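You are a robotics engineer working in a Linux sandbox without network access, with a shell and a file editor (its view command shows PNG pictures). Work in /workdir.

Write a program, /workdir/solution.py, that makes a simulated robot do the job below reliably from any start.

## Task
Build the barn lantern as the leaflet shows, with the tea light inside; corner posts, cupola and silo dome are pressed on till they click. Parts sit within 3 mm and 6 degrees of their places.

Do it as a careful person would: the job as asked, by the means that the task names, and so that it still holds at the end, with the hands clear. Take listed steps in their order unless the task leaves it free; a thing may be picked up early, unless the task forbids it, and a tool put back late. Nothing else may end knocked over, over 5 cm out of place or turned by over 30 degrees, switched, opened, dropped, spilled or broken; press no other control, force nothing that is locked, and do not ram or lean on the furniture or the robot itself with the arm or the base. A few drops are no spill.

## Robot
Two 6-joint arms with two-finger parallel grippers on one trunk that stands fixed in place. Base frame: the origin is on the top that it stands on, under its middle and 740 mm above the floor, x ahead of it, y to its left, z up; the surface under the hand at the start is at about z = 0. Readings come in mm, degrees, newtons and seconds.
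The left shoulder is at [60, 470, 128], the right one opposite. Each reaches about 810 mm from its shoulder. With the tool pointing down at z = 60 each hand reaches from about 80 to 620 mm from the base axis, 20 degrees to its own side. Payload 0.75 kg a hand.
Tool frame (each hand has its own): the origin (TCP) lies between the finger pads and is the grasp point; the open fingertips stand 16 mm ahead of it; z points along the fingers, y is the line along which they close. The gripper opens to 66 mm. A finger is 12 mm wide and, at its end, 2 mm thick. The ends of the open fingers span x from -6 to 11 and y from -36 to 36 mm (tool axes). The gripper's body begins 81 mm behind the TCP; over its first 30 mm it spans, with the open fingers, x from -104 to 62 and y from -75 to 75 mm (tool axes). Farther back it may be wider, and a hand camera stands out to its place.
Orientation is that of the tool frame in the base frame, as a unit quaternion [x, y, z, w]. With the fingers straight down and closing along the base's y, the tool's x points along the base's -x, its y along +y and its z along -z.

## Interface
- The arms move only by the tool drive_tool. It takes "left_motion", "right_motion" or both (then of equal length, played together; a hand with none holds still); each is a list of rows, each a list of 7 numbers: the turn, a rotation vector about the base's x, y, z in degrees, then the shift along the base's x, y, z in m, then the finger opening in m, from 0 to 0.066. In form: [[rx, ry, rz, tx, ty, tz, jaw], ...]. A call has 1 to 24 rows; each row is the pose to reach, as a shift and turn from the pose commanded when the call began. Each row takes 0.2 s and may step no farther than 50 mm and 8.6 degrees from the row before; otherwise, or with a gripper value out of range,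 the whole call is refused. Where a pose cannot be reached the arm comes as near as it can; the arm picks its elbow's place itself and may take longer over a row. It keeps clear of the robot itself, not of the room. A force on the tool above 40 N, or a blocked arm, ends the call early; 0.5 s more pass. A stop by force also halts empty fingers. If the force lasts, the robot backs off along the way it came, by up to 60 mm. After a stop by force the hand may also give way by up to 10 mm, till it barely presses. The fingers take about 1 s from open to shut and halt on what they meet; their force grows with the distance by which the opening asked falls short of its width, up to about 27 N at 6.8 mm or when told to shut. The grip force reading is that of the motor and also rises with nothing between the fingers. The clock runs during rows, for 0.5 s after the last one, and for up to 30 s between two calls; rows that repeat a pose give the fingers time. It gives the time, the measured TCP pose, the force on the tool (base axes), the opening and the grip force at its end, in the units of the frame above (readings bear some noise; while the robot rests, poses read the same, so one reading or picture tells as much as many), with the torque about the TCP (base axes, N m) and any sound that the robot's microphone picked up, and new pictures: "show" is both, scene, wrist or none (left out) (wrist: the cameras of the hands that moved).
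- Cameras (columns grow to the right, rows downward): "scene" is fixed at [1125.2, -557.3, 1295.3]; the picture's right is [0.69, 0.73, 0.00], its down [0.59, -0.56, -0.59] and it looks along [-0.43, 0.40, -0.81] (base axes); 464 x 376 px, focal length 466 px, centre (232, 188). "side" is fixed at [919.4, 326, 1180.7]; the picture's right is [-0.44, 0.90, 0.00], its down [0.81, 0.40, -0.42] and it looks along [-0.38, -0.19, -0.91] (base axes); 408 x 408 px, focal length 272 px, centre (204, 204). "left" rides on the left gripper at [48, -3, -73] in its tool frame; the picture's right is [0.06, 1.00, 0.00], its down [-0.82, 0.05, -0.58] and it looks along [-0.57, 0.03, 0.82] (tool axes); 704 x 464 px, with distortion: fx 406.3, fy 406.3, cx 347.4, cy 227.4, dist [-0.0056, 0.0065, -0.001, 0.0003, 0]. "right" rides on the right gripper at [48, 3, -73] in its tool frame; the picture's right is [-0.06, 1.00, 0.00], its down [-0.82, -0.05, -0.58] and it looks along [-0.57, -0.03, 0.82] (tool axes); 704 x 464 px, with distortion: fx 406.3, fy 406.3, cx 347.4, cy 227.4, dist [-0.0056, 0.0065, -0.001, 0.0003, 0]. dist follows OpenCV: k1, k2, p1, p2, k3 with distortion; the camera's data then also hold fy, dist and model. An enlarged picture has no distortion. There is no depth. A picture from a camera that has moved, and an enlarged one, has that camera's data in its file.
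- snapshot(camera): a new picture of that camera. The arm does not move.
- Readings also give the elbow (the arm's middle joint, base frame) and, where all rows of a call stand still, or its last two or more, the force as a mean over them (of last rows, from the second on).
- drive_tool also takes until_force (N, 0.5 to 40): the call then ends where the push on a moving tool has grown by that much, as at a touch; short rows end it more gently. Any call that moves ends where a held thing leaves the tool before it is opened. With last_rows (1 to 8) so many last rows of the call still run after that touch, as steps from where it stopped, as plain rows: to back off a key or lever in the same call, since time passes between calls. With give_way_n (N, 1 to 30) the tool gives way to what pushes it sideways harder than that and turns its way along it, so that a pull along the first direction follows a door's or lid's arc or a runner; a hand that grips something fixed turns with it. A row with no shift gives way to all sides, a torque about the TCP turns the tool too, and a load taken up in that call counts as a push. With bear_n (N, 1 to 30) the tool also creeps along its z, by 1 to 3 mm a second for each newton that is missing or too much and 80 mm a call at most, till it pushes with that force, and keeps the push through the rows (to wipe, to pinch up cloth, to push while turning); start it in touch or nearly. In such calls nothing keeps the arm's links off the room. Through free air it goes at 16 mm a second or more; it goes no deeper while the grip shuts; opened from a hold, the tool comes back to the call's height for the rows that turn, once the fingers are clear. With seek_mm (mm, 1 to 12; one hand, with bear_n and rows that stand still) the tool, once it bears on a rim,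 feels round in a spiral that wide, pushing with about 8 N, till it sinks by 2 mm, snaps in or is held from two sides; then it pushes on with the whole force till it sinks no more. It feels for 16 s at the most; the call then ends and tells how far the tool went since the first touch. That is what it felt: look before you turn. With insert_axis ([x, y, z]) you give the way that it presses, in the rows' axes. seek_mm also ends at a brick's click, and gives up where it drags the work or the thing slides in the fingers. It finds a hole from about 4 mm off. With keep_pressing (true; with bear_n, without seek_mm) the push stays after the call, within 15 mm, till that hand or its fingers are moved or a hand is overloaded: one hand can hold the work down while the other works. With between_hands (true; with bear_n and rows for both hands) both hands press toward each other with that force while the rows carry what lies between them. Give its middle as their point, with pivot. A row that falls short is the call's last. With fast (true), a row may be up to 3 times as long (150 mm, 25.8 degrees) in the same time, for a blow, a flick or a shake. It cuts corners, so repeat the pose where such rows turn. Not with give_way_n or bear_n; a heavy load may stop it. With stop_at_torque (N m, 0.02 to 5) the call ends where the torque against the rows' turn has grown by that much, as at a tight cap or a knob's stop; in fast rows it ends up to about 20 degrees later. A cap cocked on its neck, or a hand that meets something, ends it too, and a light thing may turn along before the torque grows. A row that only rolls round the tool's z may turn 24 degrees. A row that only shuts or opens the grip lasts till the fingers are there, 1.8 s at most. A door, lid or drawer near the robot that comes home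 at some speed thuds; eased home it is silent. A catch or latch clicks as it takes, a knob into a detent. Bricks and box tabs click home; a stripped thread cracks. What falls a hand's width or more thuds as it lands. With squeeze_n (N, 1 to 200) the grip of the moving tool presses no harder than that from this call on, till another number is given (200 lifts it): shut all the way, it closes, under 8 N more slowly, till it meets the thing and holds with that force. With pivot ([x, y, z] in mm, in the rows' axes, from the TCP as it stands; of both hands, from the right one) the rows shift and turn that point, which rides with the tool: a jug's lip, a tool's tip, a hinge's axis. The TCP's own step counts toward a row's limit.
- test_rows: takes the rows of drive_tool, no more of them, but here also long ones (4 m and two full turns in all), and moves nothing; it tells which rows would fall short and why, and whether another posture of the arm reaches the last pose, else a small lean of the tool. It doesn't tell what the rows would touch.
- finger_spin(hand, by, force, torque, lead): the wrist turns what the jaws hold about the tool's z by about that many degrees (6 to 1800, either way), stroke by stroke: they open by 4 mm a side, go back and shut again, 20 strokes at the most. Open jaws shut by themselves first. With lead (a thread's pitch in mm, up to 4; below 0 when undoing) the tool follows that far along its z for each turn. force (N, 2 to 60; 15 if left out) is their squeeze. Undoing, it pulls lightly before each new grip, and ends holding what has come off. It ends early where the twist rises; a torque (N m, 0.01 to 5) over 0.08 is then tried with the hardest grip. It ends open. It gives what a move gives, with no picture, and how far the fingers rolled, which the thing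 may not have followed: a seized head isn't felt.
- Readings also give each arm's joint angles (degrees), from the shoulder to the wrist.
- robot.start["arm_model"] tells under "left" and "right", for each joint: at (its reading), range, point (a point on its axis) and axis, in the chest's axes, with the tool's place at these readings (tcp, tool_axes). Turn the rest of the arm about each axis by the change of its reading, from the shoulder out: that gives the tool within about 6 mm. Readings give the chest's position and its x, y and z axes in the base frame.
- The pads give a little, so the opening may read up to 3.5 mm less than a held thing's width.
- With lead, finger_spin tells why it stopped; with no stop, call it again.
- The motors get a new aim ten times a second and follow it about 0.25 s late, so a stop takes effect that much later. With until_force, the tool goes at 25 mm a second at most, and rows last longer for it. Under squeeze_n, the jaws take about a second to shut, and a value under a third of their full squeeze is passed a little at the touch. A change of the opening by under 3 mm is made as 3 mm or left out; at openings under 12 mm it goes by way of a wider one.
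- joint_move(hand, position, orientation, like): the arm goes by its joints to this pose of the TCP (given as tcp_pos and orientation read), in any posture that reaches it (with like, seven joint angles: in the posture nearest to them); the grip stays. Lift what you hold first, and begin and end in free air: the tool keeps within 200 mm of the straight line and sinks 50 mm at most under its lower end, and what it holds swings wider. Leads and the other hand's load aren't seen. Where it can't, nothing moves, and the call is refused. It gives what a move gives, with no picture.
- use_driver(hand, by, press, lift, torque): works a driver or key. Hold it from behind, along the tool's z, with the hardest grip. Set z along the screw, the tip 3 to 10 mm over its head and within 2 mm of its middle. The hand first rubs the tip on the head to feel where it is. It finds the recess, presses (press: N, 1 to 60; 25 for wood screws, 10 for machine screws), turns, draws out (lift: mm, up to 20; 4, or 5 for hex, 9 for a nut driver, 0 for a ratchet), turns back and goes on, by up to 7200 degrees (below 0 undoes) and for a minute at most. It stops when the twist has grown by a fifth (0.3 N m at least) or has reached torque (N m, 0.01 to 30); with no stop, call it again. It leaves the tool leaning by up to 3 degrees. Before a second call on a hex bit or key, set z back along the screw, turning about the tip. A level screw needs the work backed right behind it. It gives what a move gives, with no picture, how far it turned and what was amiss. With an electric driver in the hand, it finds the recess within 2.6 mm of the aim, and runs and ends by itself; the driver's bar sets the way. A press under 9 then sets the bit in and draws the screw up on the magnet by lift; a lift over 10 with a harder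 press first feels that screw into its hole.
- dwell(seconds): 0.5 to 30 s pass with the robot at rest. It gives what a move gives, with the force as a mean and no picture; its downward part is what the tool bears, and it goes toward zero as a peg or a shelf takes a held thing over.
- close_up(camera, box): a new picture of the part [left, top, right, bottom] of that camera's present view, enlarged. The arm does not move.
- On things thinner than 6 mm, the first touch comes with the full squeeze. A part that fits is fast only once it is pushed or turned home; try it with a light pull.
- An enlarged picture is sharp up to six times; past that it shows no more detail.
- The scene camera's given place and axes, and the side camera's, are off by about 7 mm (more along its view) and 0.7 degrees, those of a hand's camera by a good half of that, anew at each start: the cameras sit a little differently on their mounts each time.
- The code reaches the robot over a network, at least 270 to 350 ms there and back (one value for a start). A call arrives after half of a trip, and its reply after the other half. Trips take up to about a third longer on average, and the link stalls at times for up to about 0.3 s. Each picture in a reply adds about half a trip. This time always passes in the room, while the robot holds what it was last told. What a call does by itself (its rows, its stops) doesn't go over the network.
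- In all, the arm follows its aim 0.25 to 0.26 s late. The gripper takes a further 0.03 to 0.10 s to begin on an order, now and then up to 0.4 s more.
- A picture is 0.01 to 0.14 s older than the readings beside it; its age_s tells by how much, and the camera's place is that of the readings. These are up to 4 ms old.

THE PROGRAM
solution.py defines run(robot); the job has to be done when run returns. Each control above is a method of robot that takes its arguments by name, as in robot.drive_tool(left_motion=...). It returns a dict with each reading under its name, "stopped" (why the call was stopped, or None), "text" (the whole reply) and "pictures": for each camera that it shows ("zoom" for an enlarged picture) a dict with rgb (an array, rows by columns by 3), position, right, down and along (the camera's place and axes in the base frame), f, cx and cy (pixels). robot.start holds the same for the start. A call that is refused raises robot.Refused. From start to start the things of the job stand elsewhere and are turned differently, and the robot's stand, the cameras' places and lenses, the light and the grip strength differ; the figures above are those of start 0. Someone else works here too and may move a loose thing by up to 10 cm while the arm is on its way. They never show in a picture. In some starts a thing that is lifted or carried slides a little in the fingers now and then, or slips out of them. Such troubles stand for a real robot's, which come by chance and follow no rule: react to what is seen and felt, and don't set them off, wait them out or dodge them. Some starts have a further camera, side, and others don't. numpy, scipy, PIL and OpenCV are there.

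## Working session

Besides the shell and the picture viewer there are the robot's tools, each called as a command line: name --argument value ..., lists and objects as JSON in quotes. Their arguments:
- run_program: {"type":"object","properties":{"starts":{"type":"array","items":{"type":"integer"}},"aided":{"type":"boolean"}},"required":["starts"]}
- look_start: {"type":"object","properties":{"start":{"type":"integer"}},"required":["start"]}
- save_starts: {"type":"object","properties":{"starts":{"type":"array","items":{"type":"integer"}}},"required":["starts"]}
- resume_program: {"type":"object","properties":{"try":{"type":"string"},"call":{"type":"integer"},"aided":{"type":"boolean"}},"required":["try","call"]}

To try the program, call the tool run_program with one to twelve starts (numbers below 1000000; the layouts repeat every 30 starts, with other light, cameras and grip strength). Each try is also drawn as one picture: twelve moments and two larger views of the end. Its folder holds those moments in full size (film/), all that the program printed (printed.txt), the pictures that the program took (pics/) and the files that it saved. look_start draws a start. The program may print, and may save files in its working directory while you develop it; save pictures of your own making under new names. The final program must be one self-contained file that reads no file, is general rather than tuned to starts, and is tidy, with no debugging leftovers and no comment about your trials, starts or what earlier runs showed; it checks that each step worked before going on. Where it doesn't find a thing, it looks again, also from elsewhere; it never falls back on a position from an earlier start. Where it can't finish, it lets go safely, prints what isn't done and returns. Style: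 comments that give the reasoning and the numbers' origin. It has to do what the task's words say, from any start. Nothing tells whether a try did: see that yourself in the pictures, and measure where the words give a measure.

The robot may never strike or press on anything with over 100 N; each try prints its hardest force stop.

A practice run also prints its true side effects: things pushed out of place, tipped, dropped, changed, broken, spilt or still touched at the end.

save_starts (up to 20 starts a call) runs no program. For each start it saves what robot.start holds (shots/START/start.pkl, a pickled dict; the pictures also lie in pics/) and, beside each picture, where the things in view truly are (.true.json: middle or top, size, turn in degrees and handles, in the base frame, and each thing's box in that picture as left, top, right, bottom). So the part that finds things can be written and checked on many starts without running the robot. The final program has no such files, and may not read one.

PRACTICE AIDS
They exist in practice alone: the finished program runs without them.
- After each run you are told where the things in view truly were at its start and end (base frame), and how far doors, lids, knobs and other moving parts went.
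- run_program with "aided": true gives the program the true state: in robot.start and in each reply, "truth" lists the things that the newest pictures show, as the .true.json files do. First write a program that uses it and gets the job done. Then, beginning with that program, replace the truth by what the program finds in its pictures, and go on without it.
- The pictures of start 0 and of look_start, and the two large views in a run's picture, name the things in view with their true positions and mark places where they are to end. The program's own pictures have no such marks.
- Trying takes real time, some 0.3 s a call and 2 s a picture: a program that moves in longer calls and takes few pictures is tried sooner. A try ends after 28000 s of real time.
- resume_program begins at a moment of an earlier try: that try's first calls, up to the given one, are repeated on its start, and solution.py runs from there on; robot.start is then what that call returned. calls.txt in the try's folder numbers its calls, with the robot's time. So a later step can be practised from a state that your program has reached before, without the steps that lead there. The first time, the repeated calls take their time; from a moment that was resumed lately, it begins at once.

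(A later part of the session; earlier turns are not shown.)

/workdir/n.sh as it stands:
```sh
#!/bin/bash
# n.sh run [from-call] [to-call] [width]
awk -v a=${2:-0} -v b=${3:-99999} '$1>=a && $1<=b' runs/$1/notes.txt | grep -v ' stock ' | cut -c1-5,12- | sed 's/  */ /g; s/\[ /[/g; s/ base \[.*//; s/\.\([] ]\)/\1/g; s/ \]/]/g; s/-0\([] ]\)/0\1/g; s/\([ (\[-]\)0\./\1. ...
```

```bash
cd /workdir; for s in 4 6 13 14 16 19 1; do echo "== $s"; grep -E "PRINT|STOP|SEEK|EXC|out of reach" runs/021_start$s/notes.txt | grep -v "Not done" | uniq -f2 | cut -c1-5,12-150 | head -8; done
```

```text
== 4
 742  PRINT Setback: the base is not to be seen.
 778  PRINT Setback: something keeps the fingers from the base.
1097  PRINT Setback: the door wall doesn't go into its seat.
1108  PRINT Setback: the base is not to be seen.
1188  SEEK door wall
1226  PRINT Setback: the fingers have shut to 28 mm, which isn't the base.
1246  PRINT Setback: no hand can take the door wall to its seat.
1267  PRINT Giving up: the door wall can't be fitted.
== 6
 983  PRINT Setback: the vane is no longer where it was.
 987  SEEK vane
1105  PRINT Setback: the fingers have shut to 0 mm, which isn't the vane.
1109  SEEK vane
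1145  PRINT Setback: the fingers have shut to 0 mm, which isn't the vane.
1148  SEEK vane
1182  STOP stopped in row 4 (right hand): the held thing left the tool; the commanded pose is now the measured one
1183  PRINT Setback: the vane has slipped out of the right hand.
== 13
1305  PRINT Setback: the fence is not to be seen in the fingers.
1316  PRINT Setback: the base is not to be seen.
1438  PRINT Giving up: the fence can't be fitted.
== 14
 120  STOP stopped in row 12 (right hand): the held thing left the tool; the commanded pose is now the measured one
 121  PRINT Setback: the base has slipped out of the right hand.
 253  PRINT Setback: something keeps the fingers from the post.
 713  PRINT Setback: the rear wall is no longer where it was.
 718  SEEK rear wall
 881  PRINT Setback: the base is not to be seen.
 940  PRINT Giving up: the roof can't be fitted.
== 16
 113  SEEK cupola
1048  PRINT Setback: the fingers have shut to 0 mm, which isn't the vane.
1051  SEEK vane
1076  PRINT Setback: the vane is no longer where it was.
1079  SEEK vane
1152  STOP stopped in row 3 (left hand): the held thing left the tool; the commanded pose is now the measured one
1153  PRINT Setback: the vane has slipped out of the left hand.
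1157  SEEK vane
== 19
 108  SEEK dome
 694  PRINT Setback: the side wall doesn't go into its seat.
 705  PRINT Setback: the base is not to be seen.
 805  SEEK side wall
 831  PRINT Setback: no hand can take the side wall to its seat.
 854  PRINT Giving up: the side wall can't be fitted.
== 1
 106  SEEK dome
 164  PRINT Setback: the tea light is no longer where it was.
 167  SEEK tea light
```

```bash
cd /workdir && echo 4; ./n.sh 021_start4 715 860 200 | head -24; echo 19;  ./n.sh 021_start19 440 560 200 | head -20; echo 13; ./n.sh 021_start13 1270 1330 200
```

```text
4
 723 sink (.1 .1 58.0) (.5 .1 55.1 p1) ..8. (.9 -.1 -.3 p1) (.9 -.4 -.3 p3) (.9 -.3 -.3 p5) (1.0 -.3 -.3 p7) f7
 725 gauge rear wall ag .92 v2 t1 chg [-1.6 .1 -.1 -.3 -.7 .5] err [1.3 -2.6 -1.4] tilt 1/0 seat [-2.2 .4 -.7 0 .5 -.3]
 732 gauge rear wall ag .95 v4 t1 chg [-.2 -1.1 .6 -.3 -.2 .6] err [2.2 -4.8 -1] tilt 0/0 seat [-.8 .2 -.3 .1 .2 .2]
 732 DONE rear wall [-.8 .2 -.3 .1 .2 .2]
 732 STEP door wall 1
 742 PRINT Setback: the base is not to be seen.
 744 STEP door wall 1
 752 base at [413 -39 7] -72 chg [8.7 .1 0 0 0 .1] err [4.1 -12.5 .1] tilt 0/0
 762 base at [417 -44 7] -72 chg [6.8 1.6 0 0 0 0] err [7.7 -18.5 .2] tilt 0/0
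 778 PRINT Setback: something keeps the fingers from the base.
 779 STEP door wall 1
 789 gauge door wall ag .95 v4 t1 chg [-.3 -.3 -.6 .1 .2 -.3] err [-1.6 -4.3 -.6] tilt 0/0
 789 CARRY door wall right cost .04 slant 5 from [439 -388 59] to [364 -32 66] 
 803 picked door wall gap 2.80 off [.4 -.3 1.4]
 819 gauge door wall ag .92 v6 t1 chg [.1 .1 -1.5 .1 -.4 .1] err [1.6 -4.5 -.4] tilt 0/0 seat [2.4 .1 79.4 -.2 .2 -.1]
 822 gauge door wall ag .89 v2 t1 chg [.5 .7 -.4 -.3 .7 .1] err [1.7 -5.1 .1] tilt 1/1 seat [2.8 -.3 69.9 -.5 -.6 -.3]
 831 sink (-.7 -.6 66.9) (.6 -.5 65.5) (-1.0 -.3 64.9) (-.3 .9 64.9) (-.3 .9 64.8 p1) (-.5 .6 64.6 p2) (-.2 .7 64.7 p2) f6
 838 sink (-.0 -.2 66.1) (-.1 .3 64.7) (-.3 .4 64.8) (.2 1.1 64.6) (.4 1.2 64.5 p1) (-.7 .1 64.3 p2) (-.2 .7 64.4 p2) f6
 841 gauge door wall ag .87 v2 t1 chg [-.6 -.3 -.5 .1 .2 .1] err [1 -4.6 .6] tilt 0/0 seat [.8 0 68.3 0 0 .3]
 852 sink (-.7 -.8 68.1) (-.7 -.8 64.7) (-.0 .2 65.0) (.7 .9 64.9) (.8 1.8 65.0 p1) (.4 1.4 65.0 p2) (.2 1.4 64.9 p2) f9
19
 442 sink (-.3 -.4 4.4) (-.4 -.3 1.7 p1) (-.1 -.3 1.7 p1) (.0 -.4 1.7 p3) f3
 444 gauge post ag .94 v2 t1 chg [-.2 -.3 -.3 -.1 .2 -.1] err [4 -.8 1.1] tilt 0/0 seat [-.4 .3 2 -.2 -.1 .1]
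 447 TEXT heard: snap
 447 sink CLICK (-.2 -.4 2.0) (-.3 -1.0 2.0 p6) (-.3 -.8 2.0 p9) (-.7 -.9 .8 p12) f14
 450 DONE post clicked
 450 STEP post 1
 460 gauge post ag .92 v4 t1 chg [0 1.2 -.1 .1 -.1 .5] err [4.6 .7 -.6] tilt 0/0
 460 CARRY post left cost .00 slant 0 from [585 392 44] to [358 50 42] 
 467 picked post gap 12.90 off [.6 -1.1 .1]
 478 gauge post ag .96 v6 t1 chg [-.1 0 -.2 -.3 .1 -.2] err [4.7 -1.2 -.1] tilt 0/0 seat [.9 -1.3 20.8 -.2 -.3 .2]
 481 gauge post ag .96 v2 t1 chg [-1 -.2 -.4 -.1 .2 .4] err [4.1 -2.2 .4] tilt 0/0 seat [-1.3 -.6 14.4 -.3 -.1 -.3]
 488 sink (.0 -.8 11.8) (.3 -1.2 11.5) (.2 -.1 9.9) (.2 -.2 7.3) (.1 -.3 6.6) (.4 -.3 5.7 p1) (.0 -.1 3.3 p1) f4
 491 sink (.0 -.1 3.3) (.1 -.2 1.6 p1) (.5 -.8 1.5 p1) (.5 -1.0 1.4 p3) f10
 493 gauge post ag .94 v2 t1 chg [0 -.4 -.4 .2 .1 0] err [4.7 -1.6 .9] tilt 0/1 seat [-.9 0 1.8 .1 .4 0]
 497 TEXT heard: snap
 497 sink CLICK (.0 -.9 1.8) (-.3 -.6 1.9 p6) (.1 -.7 1.7 p9) (.3 -.8 1.7 p12) (-.1 -.7 .6 p15) f18
 500 DONE post clicked
 500 STEP side wall 2
 511 gauge side wall ag .97 v4 t1 chg [.3 .7 -.5 .2 .2 .2] err [3.9 .1 -.3] tilt 0/0
 511 CARRY side wall left cost .00 slant 0 from [527 279 40] to [404 52 46] 
13
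1273 sink (.6 -.4 11.7) (.8 -.4 12.0) (1.1 -.8 11.9) (1.3 -1.3 11.9 p1) (.8 -1.1 11.6 p2) (1.0 -1.0 11.7 p2) f9
1280 sink (.6 -.2 11.3) (1.1 -.2 11.7) (.6 .2 11.6) (.6 .3 11.7 p1) (.5 .2 11.7 p2) (.5 .2 11.7 p2) f6
1283 gauge fence FAILED ag .56 v2 t20 chg [0 0 0 0 0 0] err [8.6 -13.2 4.3] tilt 0/3 seat [.6 0 11.5 -.1 -.1 -.2]
1288 sink (-.0 .6 11.5) (.3 .4 11.8) (.6 .4 11.8) (.4 -.1 11.5 p1) (.4 -.4 11.5 p2) (.4 -.4 11.5 p2) f8
1294 sink (.4 .5 11.2) (.8 .4 11.4) (.9 .1 11.4) (1.0 -.6 10.8 p1) (.9 -.6 10.8 p2) (.8 -.8 10.8 p2) f9
1305 gauge fence FAILED ag .65 v6 t20 chg [0 0 0 0 0 0] err [8.5 -14.4 5] tilt 0/6 seat [.3 .2 20.2 .3 0 -.3]
1305 PRINT Setback: the fence is not to be seen in the fingers.
1316 PRINT Setback: the base is not to be seen.
1326 PRINT Setback: the base is not to be seen.
1326 STEP fence 1
```

```bash
cd /workdir && ./n.sh 021_start19 560 640 170 | head -12; echo 13; ./n.sh 021_start13 1200 1270 170 | tail -n 14; grep -E "CAL|stock" runs/021_start13/notes.txt | cut -c1-420; ls runs/021_start13/ov_1[23]*fence*  runs/021_start4/ov_08[0-4]* runs/021_start19/ov_06[0-3]*
```

```text
 566 gauge side wall ag .94 v4 t1 chg [-.9 .6 -.5 0 0 -.1] err [4.1 -.3 -.7] tilt 0/0 seat [.5 .2 0 -.3 -.2 -.1]
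 566 DONE side wall [.5 .2 0 -.3 -.2 -.1]
 566 STEP side wall 1
 576 gauge side wall ag .96 v4 t1 chg [0 -.1 -.2 .1 -.5 -.1] err [5.4 -.5 -.4] tilt 0/0
 576 CARRY side wall right cost 6.21 slant 35 from [568 -113 40] to [406 -32 46] 
 584 picked side wall gap 2.70 off [.5 -.8 .1]
 599 gauge side wall ag .96 v6 t1 chg [-.5 -.3 .1 -.8 -.1 -.5] err [4.2 -.5 -.6] tilt 0/0 seat [.3 -.3 77.1 -.3 .1 .6]
 602 gauge side wall ag .95 v2 t1 chg [-.1 .4 .1 .1 -.3 -.3] err [4.6 -.5 -.6] tilt 0/0 seat [-1.1 -1.2 67.1 .2 .2 .1]
 607 sink (-.2 -.3 66.1) (.3 .3 62.3) (-.2 .3 58.7) f1
 622 sink (-.2 .3 58.7) (-.2 -.1 50.3 p1) ..10. (-.3 .5 .2 p1) (-.0 .8 -.0 p3) (.1 .7 -.3 p5) (.2 .7 -.3 p7) f12
 624 gauge side wall ag .88 v2 t3 chg [-2.4 .1 -3.5 -1.8 -.2 1.4] err [4.7 .8 3.3] tilt 2/0 seat [-.4 -3 4 -2.4 .4 -.1]
 635 gauge side wall ag .96 v6 t1 chg [2.7 -.4 3.4 1.7 .2 -1.2] err [4.6 -1.1 -.3] tilt 2/2 seat [.2 1.9 74.4 1.8 -.2 -.3]
13
1204 picked fence gap 2.90 off [-.1 .9 -1.7]
1218 gauge fence ag .94 v6 t1 chg [0 .1 1 0 -.2 -.2] err [6.9 -10.4 -.5] tilt 0/0 seat [.2 -1.2 20.7 .1 -.3 .7]
1221 gauge fence ag .92 v2 t1 chg [.7 -.4 .4 .7 .8 .5] err [7.4 -12.4 .5] tilt 1/0 seat [-.4 -2.2 11.7 -.8 .7 -.3]
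1230 sink (-.5 -.7 11.7) (.3 -.5 11.0) ..2. (1.4 -.8 8.1) (1.4 -.8 8.2 p1) (1.3 -.7 8.2 p2) (1.3 -.8 8.2 p2) f5
1238 sink (-.4 -.0 10.4) (.1 .2 8.3) (-.2 -.2 7.8) (-.1 -.3 7.8) (.1 -.4 7.9 p1) (.5 -.4 7.8 p2) (.6 -.6 7.8 p2) f7
1241 gauge fence ag .88 v2 t3 chg [3.5 -.8 -3.4 .5 .4 .3] err [7.8 -12.7 2.5] tilt 1/1 seat [-2.1 0 14.7 -.5 .3 -.2]
1253 sink (.6 -.8 12.1) (.7 -.9 12.3) (.6 -.8 12.2) (.7 -.8 12.1 p1) (.9 -.8 12.2 p2) (1.1 -.9 12.3 p2) f8
1264 sink (.9 -.1 12.4) (.9 -.4 12.4) (.8 -.8 12.3) (.9 -.9 12.1 p1) (1.1 -1.2 12.1 p2) (1.3 -1.2 11.9 p2) f5
1267 gauge fence FAILED ag .58 v2 t20 chg [0 0 0 0 0 0] err [8.7 -13.3 4.6] tilt 0/2 seat [-.7 -.9 11.8 0 .1 0]
  62  159.3 CAL True [2.6 1.5 1.8 0.6 2.6 1.1 1.  0.9 1.3 0.5 0.5 0.9 1.  1.5 1.  1.3 0.9 0.6]
  95  210.6 stock tea light:err [  4.3 -10.    0.4] tilt 19/20 roof:err [  1.3 -10.    0.1] tilt 0/0 cupola:err [10.2 -8.2  0.9] tilt 76/77 vane:err [13.  -6.8  1.4] tilt 0/0 silo:err [12.7 -8.5 -0.3] tilt 0/0 dome:err [ 10.7 -14.2  -1.5] tilt 4/15 ('right', [0.4, -0.2, 0.4, -4.9, 0.9, -0.8]) ('left', [-1.1, 0.9, -1.0, 0.1, -3.2, -2.6])
runs/021_start13/ov_1218_fence.jpg
runs/021_start13/ov_1221_fence.jpg
runs/021_start13/ov_1241_fence.jpg
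runs/021_start13/ov_1267_fence.jpg
runs/021_start13/ov_1283_fence.jpg
runs/021_start13/ov_1305_fence.jpg
runs/021_start19/ov_0602_sidewall.jpg
runs/021_start19/ov_0624_sidewall.jpg
runs/021_start19/ov_0635_sidewall.jpg
runs/021_start19/ov_0638_sidewall.jpg
runs/021_start4/ov_0819_doorwall.jpg
runs/021_start4/ov_0822_doorwall.jpg
runs/021_start4/ov_0841_doorwall.jpg
```

```bash
cd /workdir && python3 -c "
import cv2,numpy as np
f=['13/ov_1221_fence','13/ov_1241_fence','13/ov_1267_fence','19/ov_0624_sidewall','4/ov_0822_doorwall','4/ov_0841_doorwall']
I=[cv2.imread('runs/021_start%s.jpg'%x) for x in f]
cv2.imwrite('tmp/m.jpg',np.vstack([np.hstack(I[:3]),np.hstack(I[3:])]))"; ./n.sh 021_start19 636 700 150 | head -12
```

```text
 638 gauge side wall ag .94 v2 t1 chg [0 .3 .1 .2 -.4 -.2] err [4.6 -1 -.2] tilt 0/0 seat [.7 -1.1 68.5 .2 .3 .2]
 646 sink (-1.2 .1 67.5) (.2 -.2 64.7) (.0 -.5 63.2) (-1.1 .1 60.7) (-.5 -.6 58.2) f3
 660 sink (-.5 -.6 58.2) (-.4 -.9 50.7 p1) ..9. (.2 .8 -.1 p1) (-.1 .1 -.2 p3) (-.2 .3 -.2 p5) (-.2 .9 -.4 p7) f10
 662 gauge side wall ag .89 v2 t3 chg [-2.3 .1 -3.4 -1.5 -.3 1.1] err [4.4 .5 3] tilt 2/0 seat [-.1 -2.9 3.7 -1.9 .4 .1]
 673 gauge side wall ag .97 v6 t1 chg [2.1 -.4 3.3 1.3 .4 -.9] err [4.6 -.9 -.7] tilt 2/1 seat [1.2 1.6 73 1.5 -.5 0]
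 676 gauge side wall ag .94 v2 t1 chg [.2 .2 -.1 .2 -.3 -.1] err [4.3 -.6 0] tilt 0/0 seat [.1 -.3 67.7 .4 .1 -.3]
 679 sink (-.1 .3 67.7) (.3 .0 65.2) (-.0 .1 62.1) (-.4 -.5 59.9) f-2
 692 sink (-.4 -.5 59.9) (-.7 -.3 49.3 p1) ..8. (-.4 1.1 .1 p1) (-.2 1.1 .0 p3) (-.1 .9 .0 p5) (-.1 1.2 .0 p7) f11
 694 gauge side wall ag .88 v2 t3 chg [-2.3 .1 -3.5 -2 -.3 1.5] err [4.4 1.1 3.6] tilt 3/0 seat [-.5 -3.5 4.4 -2.7 .5 .3]
 694 PRINT Setback: the side wall doesn't go into its seat.
```

View /workdir/tmp/m.jpg

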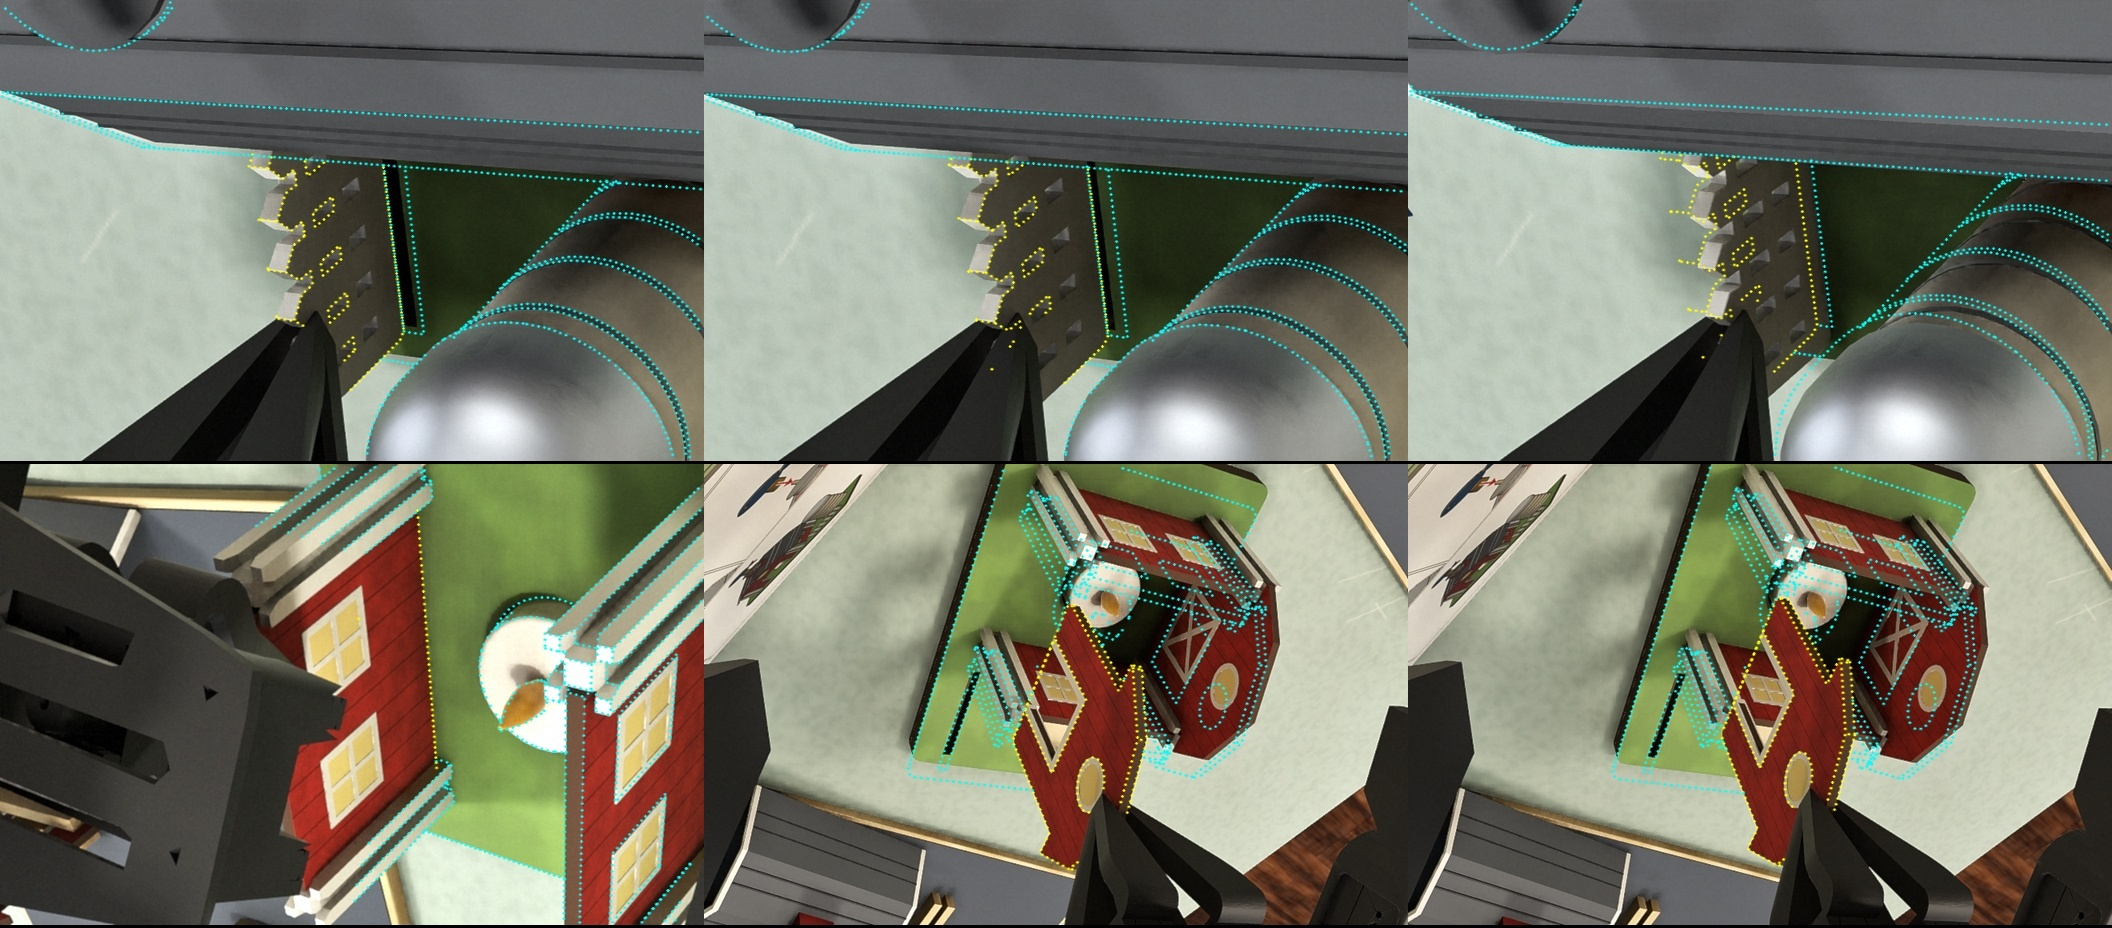

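```bash
cd /workdir && ls && wc -l src/*.py dev/*.py
```

```text
build.sh
data
dev
mont.py
n.sh
pics
runs
shots
solution.py
src
start0
tmp
    74 src/01_geom.py
   143 src/02_shape.py
   251 src/03_parts.py
   314 src/04_fit.py
    66 src/05_kin.py
   101 src/06_arm.py
   198 src/07_hand.py
   123 src/08_bench.py
   347 src/09_eyes.py
   292 src/10_plan.py
   265 src/11_build.py
    13 src/12_job.py
    15 dev/cache.py
    34 dev/cal1.py
    44 dev/cal2.py
     6 dev/cal3.py
    28 dev/dims.py
    12 dev/e1.py
    14 dev/e10.py
    26 dev/e2.py
    23 dev/e3.py
    25 dev/e4.py
    44 dev/e5.py
    31 dev/e5b.py
    47 dev/e6.py
    20 dev/e7.py
    39 dev/e8.py
     9 dev/e9.py
    27 dev/fake.py
   112 dev/hook.py
    41 dev/lib.py
    31 dev/lie.py
    21 dev/loc.py
    33 dev/m1.py
    21 dev/meas.py
     9 dev/moves.py
    13 dev/rec.py
    21 dev/replay.py
     9 dev/resume.py
    25 dev/sim.py
    12 dev/slides.py
    25 dev/stock.py
     6 dev/sub.py
     9 dev/truth.py
    14 dev/views.py
    60 dev/x0.py
    55 dev/x1.py
    20 dev/x2.py
  3168 total
```

```bash
cd /workdir && cat src/11_build.py
```

```text
# ----------------------------------------------------------------------------
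# Building: one hand carries a part, and the other one watches it from the side
# ----------------------------------------------------------------------------

class Builder:
    def __init__(self, robot):
        self.bench = Bench(robot)
        self.eyes = Eyes(robot, self.bench)
        self.troubles = Setback, robot.Refused
        self.base_to_move = True

    def approach(self, hand, part, grasp, short=0.0):
        """Brings the fingers to a pose on the part, or so many mm short of it. Returns the tool's pose for it."""
        hand.other.park()
        hand.fingers(grasp.opening)
        hand.travel(hand.solve(part.world @ grasp.tool @ shift(0, 0, -APPROACH))[0])
        views = self.eyes.look_at(hand, [part])
        if refuted(fit(views, [part], cameras_of(views), self.bench.things(), (3, 1.2, 0.6)), part):
            part.chain()[-1].doubted = True
            raise Setback(f"the {part.name} is no longer where it was")
        if self.eyes.watch(views[:1]):
            raise Setback(f"something near the {part.name} has been moved")
        # That look also tells how far this hand is off in this very posture.
        T = hand.tool @ inv(views[0].camera.parent.world) @ part.world @ grasp.tool
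        for back, within in (20, 1.5), (short, 0.8):
            hand.straight(T @ shift(0, 0, -back), 4)
            if not hand.settle(T @ shift(0, 0, -back), within=within):
                raise Setback(f"something keeps the fingers from the {part.name}")
        return T

    def pick(self, hand, part, grasp):
        self.approach(hand, part, grasp)
        hand.fingers(0)
        if not max(0.78 * grasp.width - 3, 1.5) < hand.gap < grasp.width + 2:
            gap, part.doubted = hand.gap, True
            self.let_go(hand, grasp.opening)
            raise Setback(f"the fingers have shut to {gap:.0f} mm, which isn't the {part.name}")
        hand.load, part.parent, part.local = part, hand.frame, inv(grasp.tool)

    def let_go(self, hand, opening):
        hand.straight(shift(0, 0, -1) @ hand.tool)  # it stays down but ends its push, or it would jump
        if hand.load:
            hand.drop_load()
        hand.fingers(opening)
        hand.straight(hand.tool @ shift(0, 0, -APPROACH), 5)

    def tool_for(self, plan, height):
        return shift(0, 0, height) @ plan.seat.world @ plan.spin @ inv(plan.part.local)

    def gauge_held(self, plan, views):
        """Measures a held part against its seat. It may have slid or swivelled between the fingers."""
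        part, pinch = plan.part, plan.hand.frame.world @ pose(PAD)
        guesses = [shift(0, 0, -slide) @ pinch @ turn("y", swivel) @ inv(pinch) @ part.world
                   for swivel in (0, 10, -10, 20, -20) for slide in (0, 5, -5, 10)]
        return self.eyes.gauge(views, part, plan.seat, guesses[1:])

    def line_up(self, plan):
        """Holds the part above its seat, and measures it there from three sides."""
        hand, part, seat = plan.hand, plan.part, plan.seat
        for _ in range(3):
            hand.straight(self.tool_for(plan, seat.entry + HOVER), 5)
            before = apply(part.world, part.shape.corners)
            views = self.eyes.close_looks(hand.other, [part, seat]) or [self.eyes.overview(part.middle, 100)]
            if not self.gauge_held(plan, views + self.eyes.look_at(hand, [part, seat])):
                raise Setback(f"the {part.name} is not to be seen in the fingers")
            if np.abs(apply(part.world, part.shape.corners) - before).max() < 7:
                break

    def insert(self, plan):
        """Tries the mouth of the seat lightly until the part goes in, and leads it down. Tells whether it is in."""
        hand, part, seat = plan.hand, plan.part, plan.seat
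        glance = lambda: self.gauge_held(plan, self.eyes.look_at(hand.other, [part, seat]))
        self.bench.clicked = False
        for attempt in range(8):
            hand.straight(self.tool_for(plan, seat.entry + 4), 3)
            if attempt % 2 == 0:
                glance()
            foot, home = part.local[:3, 3], self.tool_for(plan, 0)
            hand.settle(shift(0, 0, seat.entry + 3) @ home, foot, 0.7)
            if hand.sink(home, foot, (0, 0, 1, 2, 2), seat.entry - 4) < seat.entry - 3.5:
                hand.sink(home, foot, (0, 1) if not seat.parent else (1, 3) if part.kind.clicks else (1, 3, 5, 7))
                glance()
                return self.bench.clicked or part.middle[2] - seat.middle[2] < 3
        return False

    def place(self, plan):
        hand, part, seat = plan.hand, plan.part, plan.seat
        hand.travel(hand.solve(self.tool_for(plan, seat.entry + HOVER))[0])
        for _ in range(3):
            self.line_up(plan)
            if self.insert(plan):
                break
        else:
            raise Setback(f"the {part.name} doesn't go into its seat")
        if seat.parent and part.kind.clicks:  # from about 20 N on, it would slide through the fingers
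            hand.sink(self.tool_for(plan, 0), part.local[:3, 3], (6, 9, 12, 15), -1.5)
        self.let_go(hand, plan.grasp.opening)
        if seat.parent:
            seat.clicked = self.bench.clicked and bool(part.kind.clicks)
            self.confirm(hand, part, seat)

    def confirm(self, hand, part, seat, glance=True):
        """Makes sure that a part sits in its seat; where a glance leaves doubt, by looks from elsewhere."""
        eyes = self.eyes
        seated = lambda views: eyes.gauge(views, part, seat, [seat.world]) and seat.holds(part)
        if not (seat.clicked or (glance and seated(eyes.look_at(hand.other, [seat]) + eyes.look_at(hand, [seat])))
                or seated(eyes.inspect(hand, [seat])) or seated(eyes.inspect(hand.other, [seat]))):
            raise Setback(f"the {part.name} doesn't sit in its place")
        seat.fill(part)

    def press_home(self, seat):
        """Presses a seated part with the fingertips, ever harder, till it clicks."""
        hand, grasp = best_press(self.bench, seat.part)
        T = self.approach(hand, seat.part, grasp, short=3)
        self.bench.clicked = False
        seat.presses += 1
        with contextlib.suppress(Setback):  # the robot's own stop at 40 N ends the hardest press
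            hand.sink(T, PAD, [0, *range(2, 33 if seat.presses == 1 else 42, 3)], -6)
        self.let_go(hand, grasp.opening)
        seat.clicked, part = self.bench.clicked, seat.part
        seat.clear()
        self.confirm(hand, part, seat)
        # A click may go unheard. Before it, a part stands 1.2 to 1.5 mm proud.
        seat.clicked |= (seat.local - seat.home)[2, 3] < 0.5

    def carry_out(self, plan):
        """Takes a part to its seat. If that fails twice, the part is put back where it was."""
        hand, part = plan.hand, plan.part
        back = plan._replace(seat=Seat(part.name, None, part.world, entry=12), spin=np.eye(4))
        on_base = self.bench.ground(part.middle[None])[0] == YARD
        self.pick(hand, part, plan.grasp)
        raised = shift(0, 0, max(LIFT, on_base * (part.kind.entry + HOVER))) @ hand.tool
        for attempt, aim in enumerate((plan, plan, back)):
            try:
                if attempt:
                    self.bench.park()
                    self.eyes.check_base(hand.other)
                else:
                    hand.straight(raised, 4)
                return self.place(aim)
            except self.troubles as trouble:
                if not hand.load or aim is back:
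                    raise
                print(f"Setback: {trouble}.")

    def set_down(self, hand):
        """Lowers what a hand still holds until it rests on something, and lets go."""
        part, self.bench.clicked = hand.load, False
        with contextlib.suppress(*self.troubles):
            hand.sink(shift(0, 0, -apply(part.world, part.shape.cloud)[:, 2].min()) @ hand.tool, PAD, (0, 1, 2))
        part.doubted = True
        self.let_go(hand, hand.gap + 16)

    def move_base(self):
        """Shifts and turns the base to where the hands reach the seats that are left."""
        base, self.base_to_move = self.bench.base, True
        moves, again = base_moves(self.bench)
        for hand, grasp, path in moves:
            self.eyes.check_base(hand)
            self.pick(hand, base, grasp)
            lift = path[0, 2, 3]
            hand.straight(shift(0, 0, lift) @ hand.tool, 4)
            marks = [hand.q] + [hand.solve(T @ inv(base.local))[0] for T in path[1:]]
            hand.follow([q for a, b in zip(marks, marks[1:]) for q in np.linspace(a, b, 5)[1:]])
            hand.straight(shift(0, 0, -lift) @ path[-1] @ inv(base.local), 4)
            self.let_go(hand, grasp.opening)
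            self.eyes.check_base(hand)
        self.base_to_move = again

    def look_round(self, seats):
        """Brings the picture of the bench up to date, after a setback or in case somebody has moved a thing."""
        bench, eyes = self.bench, self.eyes
        for hand in bench.hands:
            if hand.load:
                self.set_down(hand)
        if bench.base.doubted:
            eyes.check_base(bench.free_hand(bench.base.middle))
        eyes.watch([eyes.overview(tray.middle - (30, 0, 0), 220) for tray in bench.trays.values()])
        for part in bench.loose():
            if part.doubted or (not part.known and part.name in [seat.name for seat in seats]):
                eyes.seek(part)

    def bring_to_hand(self, plan):
        """Sets the part down elsewhere for as long as that eases its way to the seat. Returns the plan for that way."""
        bench, part, seat = self.bench, plan.part, plan.seat
        for stop in range(4):
            if not self.eyes.check_part(bench.free_hand(part.middle) if plan.cost > AWKWARD else plan.hand, part):
                raise Setback(f"the {part.name} is no longer where it was")
            plan = best_plan(bench, part, part.world, seat)
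            ways = detours(bench, part, seat) if plan.cost > AWKWARD and stop < 3 else []
            if not ways or cheapest(ways).cost > plan.cost - 0.7:
                return plan
            self.carry_out(cheapest(ways))

    def make_room(self):
        """Moves the base to a good stance, and then takes away the parts that the lantern would hem in there."""
        bench = self.bench
        self.move_base()
        for seat in bench.seats:
            for part in bench.loose(seat.name):
                if part.known and part.kind.stands and hemmed_in(bench, part, seat):
                    self.bring_to_hand(best_plan(bench, part, part.world, seat))

    def fill_one(self, seats):
        """Does the next piece of work on one of these seats."""
        bench = self.bench
        for seat in seats:
            if seat.part:
                return self.press_home(seat)
            for part in bench.loose(seat.name):
                if part.known and seat.holds(part):  # it has fallen into place
                    return self.confirm(bench.free_hand(seat.middle), part, seat, glance=False)
        plan = next_plan(bench, seats)
        if self.base_to_move or (plan.cost > AWKWARD and not plan.part.kind.stands):
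            self.make_room()
            plan = next_plan(bench, seats)
        plan = self.bring_to_hand(plan)
        if plan.cost >= HOPELESS:
            raise Setback(f"no hand can take the {plan.part.name} to its seat")
        self.carry_out(plan)

    def prepare(self):
        for hand in self.bench.hands:
            hand.straight(shift(0, 0, max(330 - hand.tool[2, 3], 10)) @ hand.tool, 30)
        self.eyes.take_stock()

    def build(self):
        """Works through the leaflet, and gives up where eight tries in a row bring no seat nearer."""
        tries = collections.Counter()
        while seats := self.bench.next_seats():
            tries[tuple(seats)] += 1
            if tries[tuple(seats)] > 8:
                raise Setback(f"the {seats[0].name} can't be fitted")
            try:
                self.look_round(seats)
                self.fill_one(seats)
            except self.troubles as trouble:
                print(f"Setback: {trouble}.")
                with contextlib.suppress(*self.troubles):
                    if not any(hand.load for hand in self.bench.hands):
                        self.bench.park()

    def review(self):
        """The vane turns at a touch and the fence only stands in its slot, so these are looked at once more."""
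        for seat in self.bench.seats:
            if seat.name in ("vane", "fence"):
                part = seat.part
                seat.clear()
                with contextlib.suppress(*self.troubles):  # its seat then stays open for another round
                    self.confirm(self.bench.free_hand(seat.middle), part, seat, glance=False)

    def finish(self):
        """Lets go, takes the hands clear and tells what is not done."""
        for hand in self.bench.hands:
            with contextlib.suppress(*self.troubles):
                if hand.load:
                    self.set_down(hand)
                hand.park()
        for seat in self.bench.seats:
            if not seat.part:
                print(f"Not done: a {seat.name} is not in its place.")
            elif seat.kind.clicks and not seat.clicked:
                print(f"Not done: a {seat.name} is in its place but hasn't clicked.")
```

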